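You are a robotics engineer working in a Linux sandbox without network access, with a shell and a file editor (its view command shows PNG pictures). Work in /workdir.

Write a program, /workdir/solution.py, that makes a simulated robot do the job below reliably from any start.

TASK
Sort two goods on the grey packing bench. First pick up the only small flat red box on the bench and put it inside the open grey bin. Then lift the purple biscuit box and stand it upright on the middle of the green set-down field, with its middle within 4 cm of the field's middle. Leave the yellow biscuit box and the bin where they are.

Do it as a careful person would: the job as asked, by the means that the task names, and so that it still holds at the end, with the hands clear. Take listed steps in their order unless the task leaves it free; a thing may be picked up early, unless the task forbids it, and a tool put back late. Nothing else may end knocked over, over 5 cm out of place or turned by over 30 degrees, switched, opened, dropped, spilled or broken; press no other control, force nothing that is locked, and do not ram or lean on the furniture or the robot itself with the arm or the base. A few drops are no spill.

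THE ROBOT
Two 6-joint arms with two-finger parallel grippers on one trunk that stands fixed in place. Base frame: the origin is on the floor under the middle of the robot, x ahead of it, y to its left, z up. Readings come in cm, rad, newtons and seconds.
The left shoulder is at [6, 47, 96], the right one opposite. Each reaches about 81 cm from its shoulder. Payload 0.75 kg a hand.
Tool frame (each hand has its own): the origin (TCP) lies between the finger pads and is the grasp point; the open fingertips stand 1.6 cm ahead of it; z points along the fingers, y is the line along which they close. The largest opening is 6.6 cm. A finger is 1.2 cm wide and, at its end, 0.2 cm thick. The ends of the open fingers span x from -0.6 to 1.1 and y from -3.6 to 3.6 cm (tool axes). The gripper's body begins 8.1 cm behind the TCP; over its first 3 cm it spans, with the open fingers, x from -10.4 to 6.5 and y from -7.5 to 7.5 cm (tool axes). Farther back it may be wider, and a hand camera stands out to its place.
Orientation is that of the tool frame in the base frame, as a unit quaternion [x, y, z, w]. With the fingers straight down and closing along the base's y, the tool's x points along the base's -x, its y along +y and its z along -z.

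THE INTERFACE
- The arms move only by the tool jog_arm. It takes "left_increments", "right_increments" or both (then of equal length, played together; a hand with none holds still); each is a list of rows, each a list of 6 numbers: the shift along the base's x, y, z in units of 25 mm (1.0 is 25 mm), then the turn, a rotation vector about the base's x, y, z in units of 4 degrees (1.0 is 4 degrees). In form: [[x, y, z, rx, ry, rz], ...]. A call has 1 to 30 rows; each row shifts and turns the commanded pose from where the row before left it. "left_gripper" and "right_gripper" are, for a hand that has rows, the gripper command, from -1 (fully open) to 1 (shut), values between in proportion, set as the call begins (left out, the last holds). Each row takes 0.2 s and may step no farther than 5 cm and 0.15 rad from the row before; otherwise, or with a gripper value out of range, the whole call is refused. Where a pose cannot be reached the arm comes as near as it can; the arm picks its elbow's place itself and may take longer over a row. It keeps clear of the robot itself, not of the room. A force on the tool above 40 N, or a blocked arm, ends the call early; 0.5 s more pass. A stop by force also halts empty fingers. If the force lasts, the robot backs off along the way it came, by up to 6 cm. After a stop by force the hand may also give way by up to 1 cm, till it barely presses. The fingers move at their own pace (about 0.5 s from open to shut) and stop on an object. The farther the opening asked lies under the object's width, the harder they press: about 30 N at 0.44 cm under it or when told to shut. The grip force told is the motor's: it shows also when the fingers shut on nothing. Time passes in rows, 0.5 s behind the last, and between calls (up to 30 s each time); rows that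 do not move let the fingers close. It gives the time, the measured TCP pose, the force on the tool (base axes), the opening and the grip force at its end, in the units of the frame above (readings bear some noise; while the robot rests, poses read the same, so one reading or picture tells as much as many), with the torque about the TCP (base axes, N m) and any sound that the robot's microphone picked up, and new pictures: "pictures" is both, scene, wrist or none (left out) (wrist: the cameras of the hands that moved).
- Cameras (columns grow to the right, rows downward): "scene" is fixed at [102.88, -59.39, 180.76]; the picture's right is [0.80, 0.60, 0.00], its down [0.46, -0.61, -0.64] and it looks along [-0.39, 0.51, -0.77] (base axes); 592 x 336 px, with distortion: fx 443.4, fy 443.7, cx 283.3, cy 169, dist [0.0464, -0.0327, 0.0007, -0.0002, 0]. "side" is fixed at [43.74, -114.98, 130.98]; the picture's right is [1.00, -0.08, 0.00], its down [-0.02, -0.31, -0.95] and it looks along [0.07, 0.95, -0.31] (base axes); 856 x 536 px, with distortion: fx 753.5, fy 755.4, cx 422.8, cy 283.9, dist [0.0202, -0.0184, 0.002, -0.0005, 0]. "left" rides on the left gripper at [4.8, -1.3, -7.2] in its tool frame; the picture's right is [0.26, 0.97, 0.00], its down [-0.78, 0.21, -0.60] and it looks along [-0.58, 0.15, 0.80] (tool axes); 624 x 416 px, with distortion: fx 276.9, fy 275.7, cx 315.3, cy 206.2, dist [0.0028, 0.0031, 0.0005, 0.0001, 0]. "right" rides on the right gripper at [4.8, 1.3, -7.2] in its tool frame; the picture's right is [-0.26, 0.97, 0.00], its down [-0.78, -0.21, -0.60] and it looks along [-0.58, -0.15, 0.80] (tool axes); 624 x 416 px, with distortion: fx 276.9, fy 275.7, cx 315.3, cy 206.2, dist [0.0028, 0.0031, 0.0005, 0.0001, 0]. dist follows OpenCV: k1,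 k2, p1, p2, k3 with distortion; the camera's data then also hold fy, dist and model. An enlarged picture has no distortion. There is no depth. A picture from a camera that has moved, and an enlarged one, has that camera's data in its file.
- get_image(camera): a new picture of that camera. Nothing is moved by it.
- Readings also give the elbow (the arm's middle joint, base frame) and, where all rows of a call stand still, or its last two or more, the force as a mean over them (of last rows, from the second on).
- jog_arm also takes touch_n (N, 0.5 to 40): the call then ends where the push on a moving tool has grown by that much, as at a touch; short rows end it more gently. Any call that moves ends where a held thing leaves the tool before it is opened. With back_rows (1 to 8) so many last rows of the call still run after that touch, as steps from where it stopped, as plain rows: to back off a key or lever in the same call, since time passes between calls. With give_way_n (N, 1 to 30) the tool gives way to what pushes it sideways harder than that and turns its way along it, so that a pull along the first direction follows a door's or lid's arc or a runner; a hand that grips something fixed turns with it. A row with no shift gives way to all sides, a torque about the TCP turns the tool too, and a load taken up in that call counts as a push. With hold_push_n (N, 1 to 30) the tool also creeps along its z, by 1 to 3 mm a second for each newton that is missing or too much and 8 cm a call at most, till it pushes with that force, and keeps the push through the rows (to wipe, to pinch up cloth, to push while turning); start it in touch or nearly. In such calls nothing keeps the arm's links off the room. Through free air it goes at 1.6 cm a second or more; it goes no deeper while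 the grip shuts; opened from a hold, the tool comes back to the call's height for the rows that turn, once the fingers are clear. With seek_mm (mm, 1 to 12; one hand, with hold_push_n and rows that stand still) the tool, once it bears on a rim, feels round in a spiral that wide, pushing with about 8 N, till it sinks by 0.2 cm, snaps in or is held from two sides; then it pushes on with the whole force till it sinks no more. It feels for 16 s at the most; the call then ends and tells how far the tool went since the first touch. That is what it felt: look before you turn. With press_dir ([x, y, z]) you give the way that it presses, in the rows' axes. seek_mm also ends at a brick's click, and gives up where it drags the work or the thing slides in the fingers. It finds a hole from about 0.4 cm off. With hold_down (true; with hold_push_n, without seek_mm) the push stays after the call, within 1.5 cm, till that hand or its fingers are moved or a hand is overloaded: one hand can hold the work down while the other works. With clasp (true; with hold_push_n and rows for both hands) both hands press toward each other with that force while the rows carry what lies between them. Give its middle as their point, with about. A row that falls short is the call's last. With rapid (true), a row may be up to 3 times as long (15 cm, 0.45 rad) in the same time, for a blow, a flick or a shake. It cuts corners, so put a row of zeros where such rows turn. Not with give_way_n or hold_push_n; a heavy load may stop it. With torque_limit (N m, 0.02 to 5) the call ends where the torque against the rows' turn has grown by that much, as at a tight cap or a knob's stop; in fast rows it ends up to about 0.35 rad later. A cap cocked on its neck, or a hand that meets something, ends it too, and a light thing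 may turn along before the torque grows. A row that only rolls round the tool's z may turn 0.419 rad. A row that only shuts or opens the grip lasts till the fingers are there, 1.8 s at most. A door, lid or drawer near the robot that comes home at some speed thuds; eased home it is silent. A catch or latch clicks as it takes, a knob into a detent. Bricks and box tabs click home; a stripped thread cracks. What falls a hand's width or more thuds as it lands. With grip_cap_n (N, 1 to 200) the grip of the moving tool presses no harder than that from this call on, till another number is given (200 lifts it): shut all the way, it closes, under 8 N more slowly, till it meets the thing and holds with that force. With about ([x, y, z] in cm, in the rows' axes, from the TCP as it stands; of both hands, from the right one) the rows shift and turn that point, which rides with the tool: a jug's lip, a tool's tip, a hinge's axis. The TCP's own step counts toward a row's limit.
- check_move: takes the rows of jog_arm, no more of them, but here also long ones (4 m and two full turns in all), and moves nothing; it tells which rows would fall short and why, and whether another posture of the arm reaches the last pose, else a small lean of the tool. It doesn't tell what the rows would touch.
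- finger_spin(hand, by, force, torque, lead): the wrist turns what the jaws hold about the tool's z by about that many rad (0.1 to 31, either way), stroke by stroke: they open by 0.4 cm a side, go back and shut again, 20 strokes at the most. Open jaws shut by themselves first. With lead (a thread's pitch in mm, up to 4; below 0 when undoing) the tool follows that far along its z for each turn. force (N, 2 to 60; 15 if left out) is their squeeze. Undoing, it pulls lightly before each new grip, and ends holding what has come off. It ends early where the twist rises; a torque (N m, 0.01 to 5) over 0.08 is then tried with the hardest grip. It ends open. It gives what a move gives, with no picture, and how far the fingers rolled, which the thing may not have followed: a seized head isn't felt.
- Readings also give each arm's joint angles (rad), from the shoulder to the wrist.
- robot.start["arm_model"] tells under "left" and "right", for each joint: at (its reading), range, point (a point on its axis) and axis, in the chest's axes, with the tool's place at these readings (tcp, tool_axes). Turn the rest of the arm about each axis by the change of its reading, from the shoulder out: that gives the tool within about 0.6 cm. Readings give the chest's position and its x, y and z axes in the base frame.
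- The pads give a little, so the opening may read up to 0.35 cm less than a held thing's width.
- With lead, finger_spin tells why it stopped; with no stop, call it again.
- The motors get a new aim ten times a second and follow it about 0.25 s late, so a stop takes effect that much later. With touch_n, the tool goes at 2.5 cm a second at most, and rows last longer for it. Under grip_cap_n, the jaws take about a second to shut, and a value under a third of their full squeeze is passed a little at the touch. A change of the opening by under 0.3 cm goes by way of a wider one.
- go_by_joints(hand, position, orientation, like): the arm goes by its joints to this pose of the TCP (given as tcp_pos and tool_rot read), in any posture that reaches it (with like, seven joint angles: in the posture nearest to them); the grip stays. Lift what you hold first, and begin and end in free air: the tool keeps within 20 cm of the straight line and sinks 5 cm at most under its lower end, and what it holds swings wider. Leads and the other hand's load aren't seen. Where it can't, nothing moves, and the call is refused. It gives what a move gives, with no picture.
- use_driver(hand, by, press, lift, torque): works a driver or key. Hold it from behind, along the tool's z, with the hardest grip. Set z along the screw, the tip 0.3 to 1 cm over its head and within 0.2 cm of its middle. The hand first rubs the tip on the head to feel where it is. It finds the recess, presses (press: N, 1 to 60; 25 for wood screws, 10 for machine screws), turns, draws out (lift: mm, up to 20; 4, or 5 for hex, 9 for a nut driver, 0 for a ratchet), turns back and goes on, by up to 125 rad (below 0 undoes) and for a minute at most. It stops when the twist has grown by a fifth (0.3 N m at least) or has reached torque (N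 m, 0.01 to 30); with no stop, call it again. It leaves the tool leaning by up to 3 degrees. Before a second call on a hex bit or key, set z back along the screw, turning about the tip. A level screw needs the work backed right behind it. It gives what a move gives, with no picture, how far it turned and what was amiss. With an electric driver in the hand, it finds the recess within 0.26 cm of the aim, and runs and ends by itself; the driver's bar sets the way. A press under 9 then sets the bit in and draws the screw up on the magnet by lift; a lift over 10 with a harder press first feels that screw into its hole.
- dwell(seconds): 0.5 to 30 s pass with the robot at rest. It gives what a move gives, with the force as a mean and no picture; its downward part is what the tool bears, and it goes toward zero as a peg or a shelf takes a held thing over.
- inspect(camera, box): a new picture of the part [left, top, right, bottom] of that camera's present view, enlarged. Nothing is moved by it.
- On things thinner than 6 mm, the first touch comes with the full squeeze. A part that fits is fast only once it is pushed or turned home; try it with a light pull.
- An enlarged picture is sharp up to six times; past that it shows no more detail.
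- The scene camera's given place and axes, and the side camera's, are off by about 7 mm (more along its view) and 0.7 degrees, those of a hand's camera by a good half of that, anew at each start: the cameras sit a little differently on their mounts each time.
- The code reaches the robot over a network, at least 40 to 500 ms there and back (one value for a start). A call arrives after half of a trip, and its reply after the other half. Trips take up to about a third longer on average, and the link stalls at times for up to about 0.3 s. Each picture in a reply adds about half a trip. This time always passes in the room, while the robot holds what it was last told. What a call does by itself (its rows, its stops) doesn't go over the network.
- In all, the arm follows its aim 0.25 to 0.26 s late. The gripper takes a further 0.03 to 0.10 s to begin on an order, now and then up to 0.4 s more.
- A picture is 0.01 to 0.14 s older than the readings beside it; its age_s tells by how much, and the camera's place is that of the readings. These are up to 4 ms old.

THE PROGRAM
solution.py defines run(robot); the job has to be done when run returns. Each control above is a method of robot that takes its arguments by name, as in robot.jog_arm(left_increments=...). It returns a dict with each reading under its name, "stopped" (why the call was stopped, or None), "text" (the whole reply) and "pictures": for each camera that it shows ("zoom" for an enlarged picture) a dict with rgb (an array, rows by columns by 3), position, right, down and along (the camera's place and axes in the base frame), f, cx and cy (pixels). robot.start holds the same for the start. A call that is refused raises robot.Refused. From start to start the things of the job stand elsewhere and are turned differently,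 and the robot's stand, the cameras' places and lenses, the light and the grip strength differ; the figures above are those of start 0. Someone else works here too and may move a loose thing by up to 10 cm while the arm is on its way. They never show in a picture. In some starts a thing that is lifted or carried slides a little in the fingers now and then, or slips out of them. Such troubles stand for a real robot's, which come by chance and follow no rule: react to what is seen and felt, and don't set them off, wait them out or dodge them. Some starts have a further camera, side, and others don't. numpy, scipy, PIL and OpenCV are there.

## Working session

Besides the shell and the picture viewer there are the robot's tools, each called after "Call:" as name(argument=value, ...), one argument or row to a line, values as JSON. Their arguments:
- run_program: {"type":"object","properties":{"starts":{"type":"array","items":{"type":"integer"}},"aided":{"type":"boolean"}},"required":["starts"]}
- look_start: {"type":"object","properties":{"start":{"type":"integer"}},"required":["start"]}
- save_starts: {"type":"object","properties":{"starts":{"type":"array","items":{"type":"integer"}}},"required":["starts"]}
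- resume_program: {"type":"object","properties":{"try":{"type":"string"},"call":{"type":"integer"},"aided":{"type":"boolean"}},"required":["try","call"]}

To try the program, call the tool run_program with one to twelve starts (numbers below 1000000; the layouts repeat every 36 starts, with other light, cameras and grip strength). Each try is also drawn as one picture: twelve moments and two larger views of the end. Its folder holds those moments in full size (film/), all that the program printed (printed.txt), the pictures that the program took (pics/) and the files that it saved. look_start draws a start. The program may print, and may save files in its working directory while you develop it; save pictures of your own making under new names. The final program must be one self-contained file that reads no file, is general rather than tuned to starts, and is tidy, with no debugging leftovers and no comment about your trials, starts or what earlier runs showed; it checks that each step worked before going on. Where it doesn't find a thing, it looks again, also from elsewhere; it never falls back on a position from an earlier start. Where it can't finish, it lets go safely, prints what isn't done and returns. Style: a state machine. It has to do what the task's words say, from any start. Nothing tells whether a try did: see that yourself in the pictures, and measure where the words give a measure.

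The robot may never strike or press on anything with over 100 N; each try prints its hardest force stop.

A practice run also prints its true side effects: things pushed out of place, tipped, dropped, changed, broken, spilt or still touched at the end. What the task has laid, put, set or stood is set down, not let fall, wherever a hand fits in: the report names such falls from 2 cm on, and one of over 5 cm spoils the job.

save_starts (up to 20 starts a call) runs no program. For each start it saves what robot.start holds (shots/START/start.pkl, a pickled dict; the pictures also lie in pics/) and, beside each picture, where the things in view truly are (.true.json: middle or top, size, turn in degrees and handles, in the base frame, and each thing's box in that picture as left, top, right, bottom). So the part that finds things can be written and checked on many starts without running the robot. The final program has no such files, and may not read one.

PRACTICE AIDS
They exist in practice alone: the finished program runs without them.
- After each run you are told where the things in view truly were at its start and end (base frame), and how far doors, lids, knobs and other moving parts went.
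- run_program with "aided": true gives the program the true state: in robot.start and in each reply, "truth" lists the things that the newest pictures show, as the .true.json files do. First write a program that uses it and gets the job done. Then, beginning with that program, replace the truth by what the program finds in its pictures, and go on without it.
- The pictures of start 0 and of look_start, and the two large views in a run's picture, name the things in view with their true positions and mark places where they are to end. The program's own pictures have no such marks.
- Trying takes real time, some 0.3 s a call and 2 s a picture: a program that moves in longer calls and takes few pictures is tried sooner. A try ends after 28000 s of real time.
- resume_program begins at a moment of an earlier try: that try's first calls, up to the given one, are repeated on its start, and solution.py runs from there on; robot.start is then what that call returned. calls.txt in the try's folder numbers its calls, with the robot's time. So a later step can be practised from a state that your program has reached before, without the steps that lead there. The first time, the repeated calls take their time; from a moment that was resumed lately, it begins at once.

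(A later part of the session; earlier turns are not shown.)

```bash
cd /workdir; cat src/e_plans.py
```

```text
# ------------------------------------------------------------------------ planning

# `grip` is the tool's pose in the box's frame, `box` where the box then is, `q` the posture.
Plan = namedtuple("Plan", "cost side grip box q")
BENCH = Box.between([10, -150, 60], [150, 150, BENCH_Z])
RED_STANDOFF, BISCUIT_DEPTH = 3.5, 3.0
RELEASE = {"red": 3.8, "biscuit": OPEN}  # How far the fingers open to let each box go.
HOVER = {"red": 12.0, "biscuit": 6.5}  # How high each box is held over its place.
ARMS_DOUBT = 3.0  # How far one hand may be from where the other expects it.
HARD_MOVE, NO_LAY = 9.0, 20.0  # Costs.


def red_grip(edge, slant, along, depth, flip):
    """A pinch across the flat box's thickness, over one of its edges, with the tips that deep."""
    inward = rot_z(edge * np.pi / 2)
    tips = inward @ [depth - RED_SIZE[edge % 2] / 2, along, 0]
    return Pose(tips, tool_axes(inward @ rot_z(slant)[:, 0], flip * UP)).backed(TIP)


def biscuit_grip(end, tilt, along, flip):
    """A grip from above across the upright box's width, leaning toward one of its ends."""
    return Pose([-end * along, 0, BISCUIT_SIZE[2] / 2 - BISCUIT_DEPTH],
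                tool_axes([end * np.sin(tilt), 0, -np.cos(tilt)], np.array([0, flip, 0])))


def biscuit_standoff(grip):
    """How far back from its grip the hand has its tips just over the box."""
    return TIP + (BISCUIT_DEPTH + 1.3) / -grip.R[2, 2]


def strain(q):
    """The cost of a posture near full stretch, near the end of a joint, or with a straight wrist."""
    slack = np.minimum(q - JOINT_LOW, JOINT_HIGH - q).min()
    return (8 * max(0, 0.95 + CROOK - q[2]) ** 2 + 20 * max(0, 0.4 - slack) ** 2
            + 20 * max(0, 0.5 - abs(q[4])) ** 2)


def crowding(room, least=1.5):
    return np.inf if room < least else 0.6 * max(0, 4 - room) ** 2


def room_in_bin(box):
    """How far a box, given in the bin's frame, keeps from the walls."""
    return (BIN_SIZE[:2] / 2 - BIN_WALL - np.abs(box.corners()[:, :2])).min()


def slopes():
    """Ways for the flat box to stand on one edge in the bin, with room to tip flat.

    Each is a cost, the direction of that edge in the box's frame, and the box in the bin's frame.
    """
    for edge, face, heading in itertools.product(range(4), (1, -1), np.arange(24) * np.pi / 12):
        frame, half = rot_z(edge * np.pi / 2) @ np.diag([1, face, face]), RED_SIZE[edge % 2] / 2
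        for u, v in itertools.product((0, -3, 3, -5, 5, -7, 7), (0, -1.4, 1.4, -2.8, 2.8)):
            flat = Box([u, v, BIN_FLOOR - BIN_SIZE[2] / 2], rot_z(heading) @ frame.T, RED_SIZE)
            cost = crowding(room_in_bin(flat) + 1.5, 2.0) + 0.3 * (face < 0)
            foot = flat.to_base(half * frame[:, 0])
            for slope in np.radians([35, 43, 51, 60, 67, 73]) if cost < np.inf else ():
                R = rot_z(heading) @ rot_y(slope)
                box = Box(foot + R @ [-half, 0, RED_SIZE[2] / 2], R @ frame.T, RED_SIZE)
                balance = np.arctan2(half, RED_SIZE[2] / 2)
                steepness = 0.25 * half * np.sin(slope) + 9 * max(0, slope - balance + 0.23)
                yield cost + steepness + 2 * crowding(room_in_bin(box) + 0.5, 2.0), frame[:, 0], box


SLOPES = sorted((way for way in slopes() if way[0] < np.inf), key=lambda way: way[0])


def reach(side, pose, *also):
    """Strain and posture of each way to reach the pose, and from there the other poses."""
    for q in postures(side, pose, 0.14):
        others = [posture_near(side, other, q, 0.12) for other in also]
        if all(other is not None for other in others):
            yield max(map(strain, [q] + others)), q


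def cheapest(plans):
    return min((plan for plan in plans if plan and plan.cost < np.inf), key=lambda plan: plan.cost, default=None)


class Planner:
    """Chooses grips and places among the things found so far."""

    def __init__(self, things, arms, cameras):
        self.things, self.arms, self.cameras = things, arms, cameras
        self.chance, self.variety = np.random.default_rng(0), 0.0
        self.skew = {side: np.zeros(3) for side in arms}

    def whim(self):
        """A chance cost, which makes a second attempt differ from the first."""
        return self.variety * self.chance.random()

    def set_skew(self, side, skew):
        """Note by how much this arm sees the other one to be off its readings."""
        self.skew = {side: skew, OTHER[side]: -skew}

    def solids(self, side, without=()):
        """What stands in the way of this arm; "arm" in `without` leaves out the other one."""
        solids = [BENCH, PLATFORM, BEHIND, shoulder_solid(side)]
        if "field" in self.things:  # The bench's equipment stands beyond the field and far to its left.
            x, y, _ = self.things["field"].p
            solids += [Box.between([x + 9.5, -150, BENCH_Z], [150, y + 14, 87.5]),
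                       Box.between([x + 27, -150, BENCH_Z], [150, 150, 94]),
                       Box.between([10, y + 72, BENCH_Z], [150, 150, 87.5])]
        else:
            solids.append(Box.between([20, -150, BENCH_Z], [150, 150, 90]))
        for name, box in self.things.items():
            if name != "field" and name not in without:
                solids += bin_walls(box) if name == "bin" else [box]
        if "arm" not in without:
            other = self.arms[OTHER[side]]
            parts = arm_solids(other.side, other.q, other.opening) + ([other.carried()] if other.load else [])
            solids += [part.grown(1.0).shifted(self.skew[side]) for part in parts]
        return solids

    def space(self, side, without=(), **options):
        return Space(side, self.solids(side, without), **options)

    def turning(self, side, q):
        return 0.06 * np.abs(q - self.arms[side].q).sum()

    def look(self, plan, space, doubt=1.0):
        """A posture short of the grip from which the hand sees the box, even if that is `doubt` off."""
        goal = plan.box @ plan.grip
        points = np.vstack([plan.box.edge_points(), plan.box.grown(doubt).edge_points(3.0)])
        rises = (5.0, 2.5) if abs(goal.R[2, 2]) < 0.3 else (0.0, 2.5)
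        looks = []
        for back, across, rise in itertools.product({9 + 2 * doubt, 11.0, 8.5}, (0.0, 3.5, 7.0, 10.0), rises):
            pose = goal.backed(back).shifted(across * goal.R[:, 0] + rise * UP)
            q = posture_near(plan.side, pose, plan.q, 0.14)
            if q is not None:
                unseen = self.cameras[plan.side].in_tool.unseen(pose.to_own(points)).mean()
                cost = 8 * unseen + 0.05 * across + 0.1 * abs(rise - rises[0]) + 0.3 * strain(q)
                looks.append(plan._replace(cost=cost + crowding(space.room(q) - doubt), q=q))
        return cheapest(looks)

    def pinch(self):
        """How to take the flat box off the upright one, if possible with a hand that reaches the bin."""
        red, biscuit = self.things["red"], self.things["biscuit"]
        support, fingers = red.inverse() @ biscuit, finger_points(OPEN)
        spaces = {side: self.space(side, ["red", "biscuit"]) for side in SHOULDER}
        plans = []
        for edge, slant, along, flip in itertools.product(range(4), np.radians(np.arange(-60, 61, 15)),
                                                          (0, -2.5, 2.5), (1, -1)):
            depth = next((depth for depth in np.arange(2.6, 1.25, -0.1) if support.distance(
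                red_grip(edge, slant, along, depth, flip).to_base(fingers)).min() > 0.45), None)
            if depth is None:
                continue
            grip = red_grip(edge, slant, along, depth, flip)
            pose = red @ grip
            cost = 2 * max(0, 2.2 - depth) + 0.1 * abs(along + 2.5 * np.sin(slant)) + slant ** 2 + self.whim()
            cost += crowding(biscuit.distance(pose.to_base(HAND_BODY_POINTS)).min() + 1.0)
            for side, space in spaces.items():
                for effort, q in reach(side, pose, pose.backed(RED_STANDOFF), pose.shifted(6 * UP)):
                    room = min(space.room(q), space.gap(pose.backed(RED_STANDOFF).to_base(space.points)))
                    plans.append(Plan(cost + effort + crowding(room) + self.turning(side, q), side, grip, red, q))
        ranked = []
        for side in SHOULDER:
            space = self.space(side)
            own = sorted((plan for plan in plans if plan.side == side and plan.cost < np.inf), key=lambda p: p.cost)
            for plan in itertools.islice((plan for plan in own if self.look(plan, space)), 6):
                lay = self.lay(side, plan.grip)
                ranked.append(plan._replace(cost=plan.cost + min(lay.cost if lay else np.inf, 3.5)))
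        return cheapest(ranked)

    def lay(self, side, grip, tub=None):
        """How to stand the held flat box on the bin's floor, at a slope, so that it tips flat."""
        tub = tub or self.things["bin"]
        space = self.space(side, ["red", "arm"], opening=RELEASE["red"])
        best = Plan(np.inf, side, grip, None, None)
        for cost, forward, box in SLOPES:
            if cost >= best.cost:
                break
            if forward @ grip.R[:, 2] < 0.45:
                continue
            cost, box = cost + self.whim(), tub @ box
            pose = box @ grip
            for effort, q in reach(side, pose, pose.shifted(HOVER["red"] * UP), pose.backed(5.0)):
                if cost + effort < best.cost:
                    plan = Plan(cost + effort + crowding(space.room(q), 0.8), side, grip, box, q)
                    best = cheapest([best, plan]) or best
        return cheapest([best])

    def second_grips(self, taker, first):
        """Grips (cost, grip) on the flat box that keep off the first one, by how they suit the bin."""
        fingers = [first @ part for part in finger_solids(OPEN)]
        lays, grips = {}, []
        for slant, along in ((0, 0.0), (25, 0.0), (45, 0.0), (45, -2.5), (60, -2.5)):
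            for edge, sign, flip in itertools.product(range(4), (1, -1) if slant else (0,), (1, -1)):
                grip = red_grip(edge, np.radians(sign * slant), sign * along, 2.8, flip)
                if clearance(grip.to_base(finger_points(OPEN)), fingers) > 1.2:
                    kind = (slant, along, edge % 2, sign * flip)
                    if kind not in lays:
                        lay = self.lay(taker, grip)
                        lays[kind] = lay.cost if lay else NO_LAY
                    grips.append((lays[kind] + 0.01 * slant, grip))
            if slant and min(lays.values(), default=np.inf) < 3:
                break
        return grips

    def hand_over(self, giver, grip):
        """Plans for the giving and the taking hand, with a grip that suits the bin if there is one."""
        taker = OTHER[giver]
        grips = self.second_grips(taker, grip)
        fixed = {side: self.solids(side, ["red", "arm"]) for side in SHOULDER}
        giving_space, options = Space(giver, fixed[giver]), []
        for *place, yaw in itertools.product((30, 37, 44), (-14, 0, 14), (100, 106), np.arange(18) * np.pi / 9):
            box = Box(place, rot_z(yaw), RED_SIZE)
            for effort, q in reach(giver, box @ grip, (box @ grip).backed(7.0)):
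                cost = effort + crowding(giving_space.room(q) - 2.0) + self.turning(giver, q)
                give = Plan(cost, giver, grip, box, q)
                for lay_cost, other in grips if give.cost < np.inf else ():
                    for effort, q in reach(taker, box @ other, (box @ other).backed(9.0)):
                        cost = give.cost + lay_cost + effort + self.turning(taker, q) + self.whim()
                        options.append((give, Plan(cost, taker, other, box, q)))
        best = (np.inf, None)
        for give, take in sorted(options, key=lambda option: option[1].cost):
            if take.cost >= best[0]:
                break
            partner = arm_solids(giver, give.q, OPEN)[:-len(finger_solids(OPEN))]
            space = Space(taker, fixed[taker] + partner)
            cost = take.cost + crowding(space.room(take.q) - 1.5)
            look = cost < best[0] and self.look(take, space, ARMS_DOUBT)
            if look and cost + 0.3 * look.cost < best[0]:
                best = (cost + 0.3 * look.cost, (give, take))
        return best[1]

    def biscuit_grips(self, biscuit):
        """The ways to grip the upright box where it stands, the best first."""
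        plans = []
        for side in SHOULDER:
            space = self.space(side, ["biscuit"])
            for end, tilt, along, flip in itertools.product((1, -1), np.radians([0, 15, 30, 42, 54]),
                                                            (0, 2, 4), (1, -1)):
                grip = biscuit_grip(end, tilt, along, flip)
                pose = biscuit @ grip
                cost = 1.2 * tilt ** 2 + 0.05 * along ** 2 + self.whim()
                cost += crowding(biscuit.distance(pose.to_base(HAND_BODY_POINTS)).min() + 1.5, 2.5)
                for effort, q in reach(side, pose, pose.backed(8.5), pose.shifted(HOVER["biscuit"] * UP)):
                    plans.append(Plan(cost + effort + crowding(space.room(q)) + self.turning(side, q),
                                      side, grip, biscuit, q))
        return sorted((plan for plan in plans if plan.cost < np.inf), key=lambda plan: plan.cost)

    def stand(self, side, grip, boxes, start):
        """The best of these places (cost, box) for the held upright box, coming from the posture `start`."""
        space, plans = self.space(side, ["biscuit", "arm"]), []
        for cost, box in boxes:
            pose = box @ grip
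            cost += crowding(space.gap(box.shifted(5 * UP).edge_points()) + 1.0) + self.whim()
            over = pose.shifted(HOVER["biscuit"] * UP)
            for effort, q in reach(side, pose, pose.backed(biscuit_standoff(grip)), over):
                effort += crowding(space.room(q)) + 0.15 * np.abs(q - start).sum()
                plans.append(Plan(cost + effort, side, grip, box, q))
        return cheapest(plans)

    def field_places(self):
        field = self.things["field"]
        return [(0.8 * np.hypot(*shift) + 0.3 * abs(np.sin(2 * turn)),
                 Box.standing(field.p[:2] + shift, field.yaw + turn, BISCUIT_SIZE))
                for shift in ((0, 0), (-1.2, 0), (-0.8, -1.2)) for turn in np.radians(np.arange(0, 360, 15))]

    def bench_places(self, turns=12):
        """Places on the near side of the field, where the bench is bare."""
        field = self.things["field"]
        return [(0.0, Box.standing(field.p[:2] + shift, turn * np.pi / 6, BISCUIT_SIZE))
                for shift in itertools.product((-22, -14, -6), (-8, 2, 12, 22)) for turn in range(turns)]

    def put_aside(self, arm):
        """How to leave the held box on the bare bench."""
        grip = arm.load.inverse()
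        if arm.holding == "biscuit":
            return self.stand(arm.side, grip, self.bench_places(), arm.q)
        space = self.space(arm.side, ["arm"])
        spots = [Box.standing([x, y], 0, BIN_SIZE, BENCH_Z - BIN_FLOOR)
                 for x, y in itertools.product((34, 42, 50), range(-30, 31, 15))]
        plans = (self.lay(arm.side, grip, spot) for spot in spots)
        return cheapest(plan for plan in plans if plan and space.gap(plan.box.grown(3).shifted(7 * UP).edge_points()))

    def move(self, biscuit, places, tries=14):
        """The cost of, and the plans for, gripping the upright box and standing it on one of the places."""
        best = (np.inf, None)
        for take in self.biscuit_grips(biscuit):
            if take.cost >= best[0] or not tries:
                break
            put = self.stand(take.side, take.grip, places, take.q)
            if put and self.look(take, self.space(take.side, ["biscuit"])):
                best = min(best, (take.cost + put.cost, (take, put)), key=lambda option: option[0])
                tries -= 1
        return best

    def move_biscuit(self):
        """Plans to take the upright box to the field, or else to a place from which that can be done."""
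        biscuit, field = self.things["biscuit"], self.field_places()
        cost, plans = self.move(biscuit, field)
        if cost < HARD_MOVE:
            return plans
        onward = [(self.move(box, field, tries=1)[0], box) for _, box in self.bench_places(turns=6)]
        stages = [(effort, box.at(box.p, rot_z(half_turn) @ box.R))
                  for effort, box in onward if effort < HARD_MOVE for half_turn in (0, np.pi)]
        staged_cost, staged_plans = self.move(biscuit, stages)
        return staged_plans if staged_cost + 2 < cost else plans
```

```bash
cd /workdir; cat src/b_vision.py
```

```text
# -------------------------------------------------------------------------- vision

# Least hue, greatest hue (degrees), least saturation and least chroma (of 255).
COLOURS = {"red": (-18, 25, 0.30, 38), "purple": (255, 335, 0.13, 13),
           "green": (95, 185, 0.10, 12), "yellow": (36, 60, 0.50, 60)}


def white_balance(picture):
    """Gains that make the light, nearly grey parts of the picture neutral."""
    rgb = np.asarray(picture["rgb"], np.float32)[::3, ::3].reshape(-1, 3)
    gains = np.ones(3, np.float32)
    for greyness in (0.70, 0.82, 0.90):
        even = rgb * gains
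        plain = (even.min(1) > greyness * even.max(1)) & (rgb.max(1) > 110) & (rgb.max(1) < 248)
        if plain.sum() > 200:
            gains = np.median(rgb[plain, 1:2] / rgb[plain], axis=0)
    return gains


class View:
    """One picture, freed of distortion and colour cast, with the camera's pose."""

    def __init__(self, picture, gains):
        f, fy = picture["f"], picture.get("fy", picture["f"])
        self.K = np.array([[f, 0, picture["cx"]], [0, fy, picture["cy"]], [0, 0, 1.0]])
        self.gains, self.rgb = gains, np.asarray(picture["rgb"], np.float32) * gains
        self.height, self.width = self.rgb.shape[:2]
        self.blind = np.zeros((self.height, self.width), bool)
        if picture.get("dist") is not None:
            u, v = cv2.initUndistortRectifyMap(self.K, np.asarray(picture["dist"], float), None, self.K,
                                               (self.width, self.height), cv2.CV_32FC1)
            self.rgb = cv2.remap(self.rgb, u, v, cv2.INTER_LINEAR, borderMode=cv2.BORDER_REPLICATE)
            self.blind = (u < 0) | (v < 0) | (u > self.width - 1) | (v > self.height - 1)
        axes = np.column_stack([picture["right"], picture["down"], picture["along"]])
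        self.pose = Pose(picture["position"], Rotation.from_matrix(axes).as_matrix())
        self.solids = []
        self._masks = {}

    def project(self, points):
        own = self.pose.to_own(points)
        return (own / np.maximum(own[..., 2:], 0.1)) @ self.K[:2].T

    def depth(self, points):
        return self.pose.to_own(points)[..., 2]

    def rays(self, pixels):
        """Directions of unit depth through the pixels."""
        pixels = np.atleast_2d(pixels)
        return np.column_stack([pixels, np.ones(len(pixels))]) @ np.linalg.inv(self.K).T @ self.pose.R.T

    def on_level(self, pixels, z):
        rays = self.rays(pixels)
        return self.pose.p + rays * (z - self.pose.p[2]) / np.minimum(rays[:, 2:], -1e-6)

    def sample(self, image, pixels, outside=0):
        u, v = np.moveaxis(np.rint(pixels).astype(int), -1, 0)
        inside = (u >= 0) & (v >= 0) & (u < self.width) & (v < self.height)
        return np.where(inside, image[np.clip(v, 0, self.height - 1), np.clip(u, 0, self.width - 1)], outside)

    def cover(self, points, pad=0):
        """The pixels within the outline of the points."""
        mask = np.zeros((self.height, self.width), np.uint8)
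        hull = cv2.convexHull(np.clip(self.project(points), -1e4, 1e4).astype(np.int32))
        cv2.fillConvexPoly(mask, hull, 1)
        if pad:
            cv2.polylines(mask, [hull], True, 1, 2 * int(pad))
        return mask > 0

    def unseen(self, points, extra=(), pad=0.8):
        """Which points are outside the picture or behind something."""
        hidden = self.sample(self.blind, self.project(points), True) | (self.depth(points) < 1)
        for solid in self.solids:
            hidden |= solid.hides(self.pose.p, points, pad)
        for solid in extra:
            hidden |= solid.hides(self.pose.p, points, 0.1)
        return hidden

    def mask(self, colour):
        if colour not in self._masks:
            smooth = cv2.GaussianBlur(self.rgb, (0, 0), 0.7)
            hue, saturation, value = cv2.split(cv2.cvtColor(smooth, cv2.COLOR_RGB2HSV))
            low, high, least_saturation, least_chroma = COLOURS[colour]
            mask = (((hue - low) % 360 < high - low) & (saturation > least_saturation)
                    & (saturation * value > least_chroma))
            solid = cv2.morphologyEx(mask.astype(np.uint8), cv2.MORPH_OPEN, np.ones((3, 3), np.uint8))
            _, labels, stats, _ = cv2.connectedComponentsWithStats(mask.astype(np.uint8))
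            self._masks[colour] = solid > 0 if colour == "red" else mask & (stats[:, cv2.CC_STAT_AREA] >= 12)[labels]
        return self._masks[colour]

    def patches(self, colour):
        """The size in pixels and the centre of each patch of that colour, the largest first."""
        joined = cv2.morphologyEx(self.mask(colour).astype(np.uint8), cv2.MORPH_CLOSE, np.ones((7, 7), np.uint8))
        _, _, stats, centres = cv2.connectedComponentsWithStats(joined)
        return sorted(zip(stats[1:, cv2.CC_STAT_AREA], centres[1:]), key=lambda patch: -patch[0])

    def blobs(self, colour, z, least_area):
        """Where the patches of that colour lie at the level z, the largest first (area in cm2)."""
        found = []
        for pixels, centre in self.patches(colour):
            place = self.on_level(centre, z)[0]
            area = pixels * (self.depth(place) / self.K[0, 0]) ** 2
            if area > least_area and (place[:2] > AREA_LOW).all() and (place[:2] < AREA_HIGH).all():
                found.append((area, place))
        return [place for _, place in sorted(found, key=lambda item: -item[0])]


class Outline:
    """Where a box's colour is found to end in a picture, near the box's expected outline.

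    A face seen at a glancing angle may be white with glare, so the colour may end anywhere on it.
    """

    def __init__(self, view, box, colour, reach, others):
        self.view = view
        corners = box.corners()
        pixels, eye = view.project(corners).astype(np.float32), box.to_own(view.pose.p)
        self.hull = cv2.convexHull(pixels, returnPoints=False).ravel()
        self.faces = []
        for axis in np.eye(3) * np.sign(eye):
            if unit(eye - axis * box.size / 2) @ axis > 0.4:
                own = np.flatnonzero(Box.SIGNS @ axis > 0)
                self.faces.append(own[cv2.convexHull(pixels[own], returnPoints=False).ravel()])
        self.faces = self.faces or [self.hull]

        run, normal = self._edges(pixels[self.hull])
        counts = np.clip(np.linalg.norm(run, axis=1) / 3, 1, 22).astype(int)
        points = np.vstack([a + (b - a) * ((np.arange(n) + 0.5) / n)[:, None]
                            for a, b, n in zip(corners[self.hull], corners[np.roll(self.hull, -1)], counts)])
        normal = np.repeat(normal, counts, axis=0)
        starts, depth = view.project(points), view.depth(points)
        inward = reach + 1.5 * np.clip(self._outside(pixels, self.faces, starts), 0, 80)
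        steps = np.arange(int(reach), -int(inward.max()) - 1, -1)
        lines = view.sample(view.mask(colour), starts[:, None] + steps[:, None] * normal[:, None], False)
        first = (lines & (steps >= -inward[:, None])).argmax(1)
        ends = starts + (steps[first] + 0.5)[:, None] * normal
        beyond = view.pose.p + view.rays(ends + 2 * normal) * depth[:, None]
        good = (first > 0) & ~view.unseen(beyond, others) & (depth > 1)
        self.ends, self.tested = ends[good], int((good | ~view.unseen(points, others)).sum())

    @staticmethod
    def _edges(loop):
        run = np.roll(loop, -1, 0) - loop
        return run, run[:, ::-1] * [1, -1] / (np.linalg.norm(run, axis=1, keepdims=True) + 1e-9)

    def _outside(self, corners, loops, pixels):
        normals = [self._edges(corners[loop])[1] for loop in loops]
        return np.min([(pixels @ normal.T - (corners[loop] * normal).sum(1)).max(1)
                       for loop, normal in zip(loops, normals)], axis=0)

    def errors(self, box, inset):
        """By how many pixels each end lies outside the box's outline or, below 0, inside it."""
        corners = self.view.project(box.corners())
        return (np.maximum(self._outside(corners, [self.hull], self.ends) + inset, 0)
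                + np.minimum(self._outside(corners, self.faces, self.ends) + inset, 0))


class Fit:
    """Boxes fitted to the outlines of their colours in one picture.

    The boxes move as one within `spread` (three shifts, three turns, in base axes), and each
    but the first also slides and turns on its support within `own_spread`. The colour ends
    a little inside the worn edges; that inset is fitted too.
    """

    def __init__(self, view, boxes, colours, spread, own_spread=(1.5, 1.5, 0.15), search=3.0):
        self.view, self.start, self.colours = view, boxes, colours
        self.pixel = max(view.depth(boxes[0].p), 5.0) / view.K[0, 0]
        self.sigma = np.concatenate([spread] + [own_spread] * (len(boxes) - 1) + [[0.8]]) + 1e-6
        self.x = np.zeros(len(self.sigma))
        for share in (1.0, 1.0, 0.7, 0.45, 0.3, 0.2, 0.12, 0.08):
            reach = max(share * search / self.pixel, 4.0)
            outlines = self._trace(reach)
            for _ in range(2):
                self._improve(outlines, max(reach / 4, 1.5))
        self.boxes = self._placed(self.x)
        self.box = self.boxes[0]
        self._judge()

    def _placed(self, x):
        turn, pivot = rot(x[3:6]), self.start[0].p
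        group = Pose(pivot + x[:3] - turn @ pivot, turn)
        own = np.concatenate([np.zeros(3), x[6:-1]]).reshape(-1, 3)
        return [group @ box.at(box.p + [dx, dy, 0], rot_z(yaw) @ box.R)
                for box, (dx, dy, yaw) in zip(self.start, own)]

    def _trace(self, reach):
        boxes = self._placed(self.x)
        return [Outline(self.view, box, colour, reach, [b for b in boxes if b is not box])
                for box, colour in zip(boxes, self.colours)]

    def _errors(self, x, outlines):
        return [outline.errors(box, x[-1] + 0.05 / self.pixel) for box, outline in zip(self._placed(x), outlines)]

    def _improve(self, outlines, scale):
        errors, *nudged = (np.concatenate(self._errors(self.x + step, outlines))
                           for step in [0, *np.diag(self.sigma) * 1e-3])
        slopes = (np.column_stack(nudged) - errors[:, None]) * 1e3
        weights = 1 / (1 + (errors / scale) ** 2) / (3 * scale) ** 2
        normal = slopes.T @ (slopes * weights[:, None]) + np.eye(len(self.x))
        self.x = self.x - self.sigma * np.linalg.solve(normal, slopes.T @ (errors * weights) + self.x / self.sigma)

    def _judge(self):
        """`match`: the share of each visible outline that is there; `hits`: how much that is."""
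        tolerance = max(1.8, 0.16 / self.pixel)
        outlines = self._trace(3 * tolerance)
        self.hits = [int((np.abs(errors) < tolerance).sum()) for errors in self._errors(self.x, outlines)]
        self.match = [hits / max(outline.tested, 1) for hits, outline in zip(self.hits, outlines)]
        self.score = np.dot(self.match, np.sqrt(self.hits))

    def sound(self, match=0.6, hits=14):
        return min(self.match) >= match and min(self.hits) >= hits


ON_BENCH = (4.0, 4.0, 0.0, 0.0, 0.0, 0.5)
IN_JAWS = (1.0, 0.1, 1.0, 0.02, 0.2, 0.02)


def find_goods(view, stacked):
    """The best fit of the upright box, with the flat one lying across it if they are stacked."""
    fits, top = [], BENCH_Z + BISCUIT_SIZE[2]
    reds = view.blobs("red", top + RED_SIZE[2] / 2, 15)
    for place, turn in itertools.product(view.blobs("purple", BENCH_Z + BISCUIT_SIZE[2] / 2, 15)[:2], range(6)):
        biscuit = Box.standing(place, turn * np.pi / 6, BISCUIT_SIZE)
        stacks = [[biscuit, Box.standing(above, biscuit.yaw + np.pi / 2, RED_SIZE, top)]
                  for above in [place] + reds if np.linalg.norm((above - place)[:2]) < 9]
        fits += [Fit(view, boxes, ["purple", "red"], ON_BENCH, search=5.0)
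                 for boxes in (stacks if stacked else [[biscuit]])]
    best = max(fits, key=lambda fit: fit.score, default=None)
    return best if best and best.sound() else None


class TopView:
    """A picture redrawn from above at one level, to search it for a rectangle."""
    CELL = 0.4

    def __init__(self, view, z, extra=(), near=None):
        self.low, high = (AREA_LOW, AREA_HIGH) if near is None else (near[:2] - 30, near[:2] + 30)
        xs, ys = (np.arange(a, b, self.CELL) for a, b in zip(self.low, high))
        points = np.stack([*np.meshgrid(xs, ys), np.full((len(ys), len(xs)), z)], -1)
        self.u, self.v = np.moveaxis(view.project(points).astype(np.float32), -1, 0)
        self.seen = ~view.unseen(points, extra, pad=1.2)
        self.view = view

    def draw(self, image):
        """The picture-sized image on the grid, smoothed first where pixels are finer than cells."""
        fine = np.median(np.hypot(*np.gradient(self.u))[self.seen]) if self.seen.any() else 1.0
        image = cv2.GaussianBlur(image.astype(np.float32), (0, 0), float(np.clip(0.35 * fine, 0.3, 4)))
        return cv2.remap(image, self.u, self.v, cv2.INTER_LINEAR, borderMode=cv2.BORDER_REPLICATE)

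    def mean(self, image, size, offset=(0, 0)):
        """At each cell, the mean of the image over a rectangle of that size and offset."""
        mean = cv2.blur(image, tuple(int(s / self.CELL / 2) * 2 + 1 for s in size), borderType=cv2.BORDER_CONSTANT)
        shift = np.float32([[1, 0, -offset[0] / self.CELL], [0, 1, -offset[1] / self.CELL]])
        return cv2.warpAffine(mean, shift, image.shape[::-1]) if any(offset) else mean

    def search(self, layers, score):
        """The score, place and yaw of the best cell, given the layers turned to each yaw."""
        rows, columns = self.seen.shape
        side = int(np.hypot(rows, columns))

        def best_at(yaw):
            R = rot_z(yaw)[:2, :2]
            back = np.column_stack([R, np.array([columns, rows]) / 2 - R @ [side / 2, side / 2]])
            scores = score(*(cv2.warpAffine(layer.astype(np.float32), back, (side, side),
                                            flags=cv2.INTER_LINEAR | cv2.WARP_INVERSE_MAP) for layer in layers))
            _, top, _, cell = cv2.minMaxLoc(scores)
            return top, self.low + self.CELL * (back @ [*cell, 1]), yaw

        coarse = sorted(map(best_at, np.radians(np.arange(0, 180, 5))), key=lambda item: -item[0])
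        fine = [best_at(yaw + step) for _, _, yaw in coarse[:2] for step in np.radians([-2, -1, 1, 2])]
        return max(coarse + fine, key=lambda item: item[0])


def greyness(top):
    """Log brightness on the grid, relative to the bench, and where it is a neutral light grey."""
    rgb = top.draw(top.view.rgb) + 8
    plain = top.seen & (rgb.min(-1) > 0.72 * rgb.max(-1)) & (rgb.max(-1) > 100)
    rgb = rgb / (np.median(rgb[plain], axis=0) if plain.any() else 180.0)
    light = np.log(rgb.mean(-1))
    return light, (rgb.min(-1) > 0.8 * rgb.max(-1)) & (light > -1.25)


def find_bin(view, extra=(), near=None):
    """The bin, by the two edges of its grey rim and the dark crease round its floor."""
    top, low = (TopView(view, BENCH_Z + height, extra, near) for height in (BIN_SIZE[2], BIN_FLOOR))
    (light, grey), (low_light, low_grey) = greyness(top), greyness(low)
    outer, inner = BIN_SIZE[:2] / 2 - 0.1, BIN_SIZE[:2] / 2 - BIN_WALL + 0.1

    def score(light, seen, grey, other, low_light, low_grey):
        slopes = [cv2.Sobel(light, cv2.CV_32F, 1 - k, k) / 8 for k in (0, 1)]
        total = 0
        for k, across in enumerate(np.eye(2)):
            strip = (1 - across) * (2 * inner[1 - k] - 1)
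            edge = np.where(np.abs(slopes[k]) > 1.5 * np.abs(slopes[1 - k]), np.tanh(slopes[k] / 0.035), 0) * grey
            hollow = top.mean(low_light, 4.4 * across) - top.mean(low_light, 1.2 * across)
            crease = np.tanh(np.maximum(hollow, 0) / 0.04) * low_grey
            for s in (1, -1):
                rim = top.mean(np.abs(edge) * seen + 0.2 * (1 - seen), strip, s * outer[k] * across)
                lip = top.mean(np.maximum(s * edge, -0.5 * s * edge) * seen + 0.2 * (1 - seen), strip,
                               s * inner[k] * across)
                foot = top.mean(crease, strip * 0.9 + 1.2 * across, s * (inner[k] - 0.2) * across)
                total = total + 0.2 * np.sqrt(np.maximum(rim + lip, 0) / 2) + 0.07 * foot
        return total - top.mean(other, BIN_SIZE[:2]) - np.maximum(0.5 - top.mean(seen, BIN_SIZE[:2]), 0)

    patch, red = np.ones((3, 3), np.uint8), top.draw(view.mask("red")) > 0.05
    layers = [light, cv2.erode(top.seen.astype(np.uint8), patch), cv2.dilate(grey.astype(np.uint8), patch),
              top.seen & ~grey & ~red, low_light, low_grey & low.seen]
    quality, place, yaw = top.search(layers, score)
    return Box.standing(place, yaw, BIN_SIZE), quality


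def find_field(view, extra=(), near=None):
    """The field: the rectangle that holds all of the green and none of the bare bench."""
    top = TopView(view, BENCH_Z, extra, near)
    green = cv2.morphologyEx((top.draw(view.mask("green")) > 0.5).astype(np.uint8), cv2.MORPH_CLOSE,
                             np.ones((5, 5), np.uint8)) > 0
    light, grey = greyness(top)
    bare = grey & (light > -0.25) & top.seen & ~green
    quality, place, yaw = top.search([green - 0.6 * bare], lambda layer: top.mean(layer, FIELD_SIZE[:2]))
    return Box.standing(place, yaw, FIELD_SIZE), quality


def red_in_bin(view, tub, extra):
    """How much red (cm2) shows through the bin's opening."""
    rows, columns = np.nonzero(view.mask("red"))
    if not len(rows):
        return 0.0
    rim = view.on_level(np.column_stack([columns, rows]), BENCH_Z + BIN_SIZE[2])
    inside = (np.abs(tub.to_own(rim)[:, :2]) < BIN_SIZE[:2] / 2 - BIN_WALL + 0.5).all(1) & ~view.unseen(rim, extra)
    return inside.sum() * (view.depth(tub.p) / view.K[0, 0]) ** 2
```

```bash
cd /workdir; cp dev/sol.py solution.py; cp dev/sol.py dev/sol_final.py; grep -nE "open\(|pickle|import |truth|aided|\.json|savez|imwrite" solution.py; awk 'length>120' solution.py | wc -l; md5sum solution.py; ls runs | grep -E "start36[0-3][0-9]$"
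```

```text
8:import itertools
9:from collections import namedtuple
11:import cv2
12:import numpy as np
13:from scipy.spatial.transform import Rotation
880:    def open(self, opening=OPEN):
1516:            arm.open(RELEASE[name])
1519:            arm.open()
1522:            arm.open()
1546:        arm.open()
1551:            arm.open()
1620:        giver.open()
1673:                arm.open()
0
932e8381b83804a2de8612f5f9ecdd90  solution.py
```

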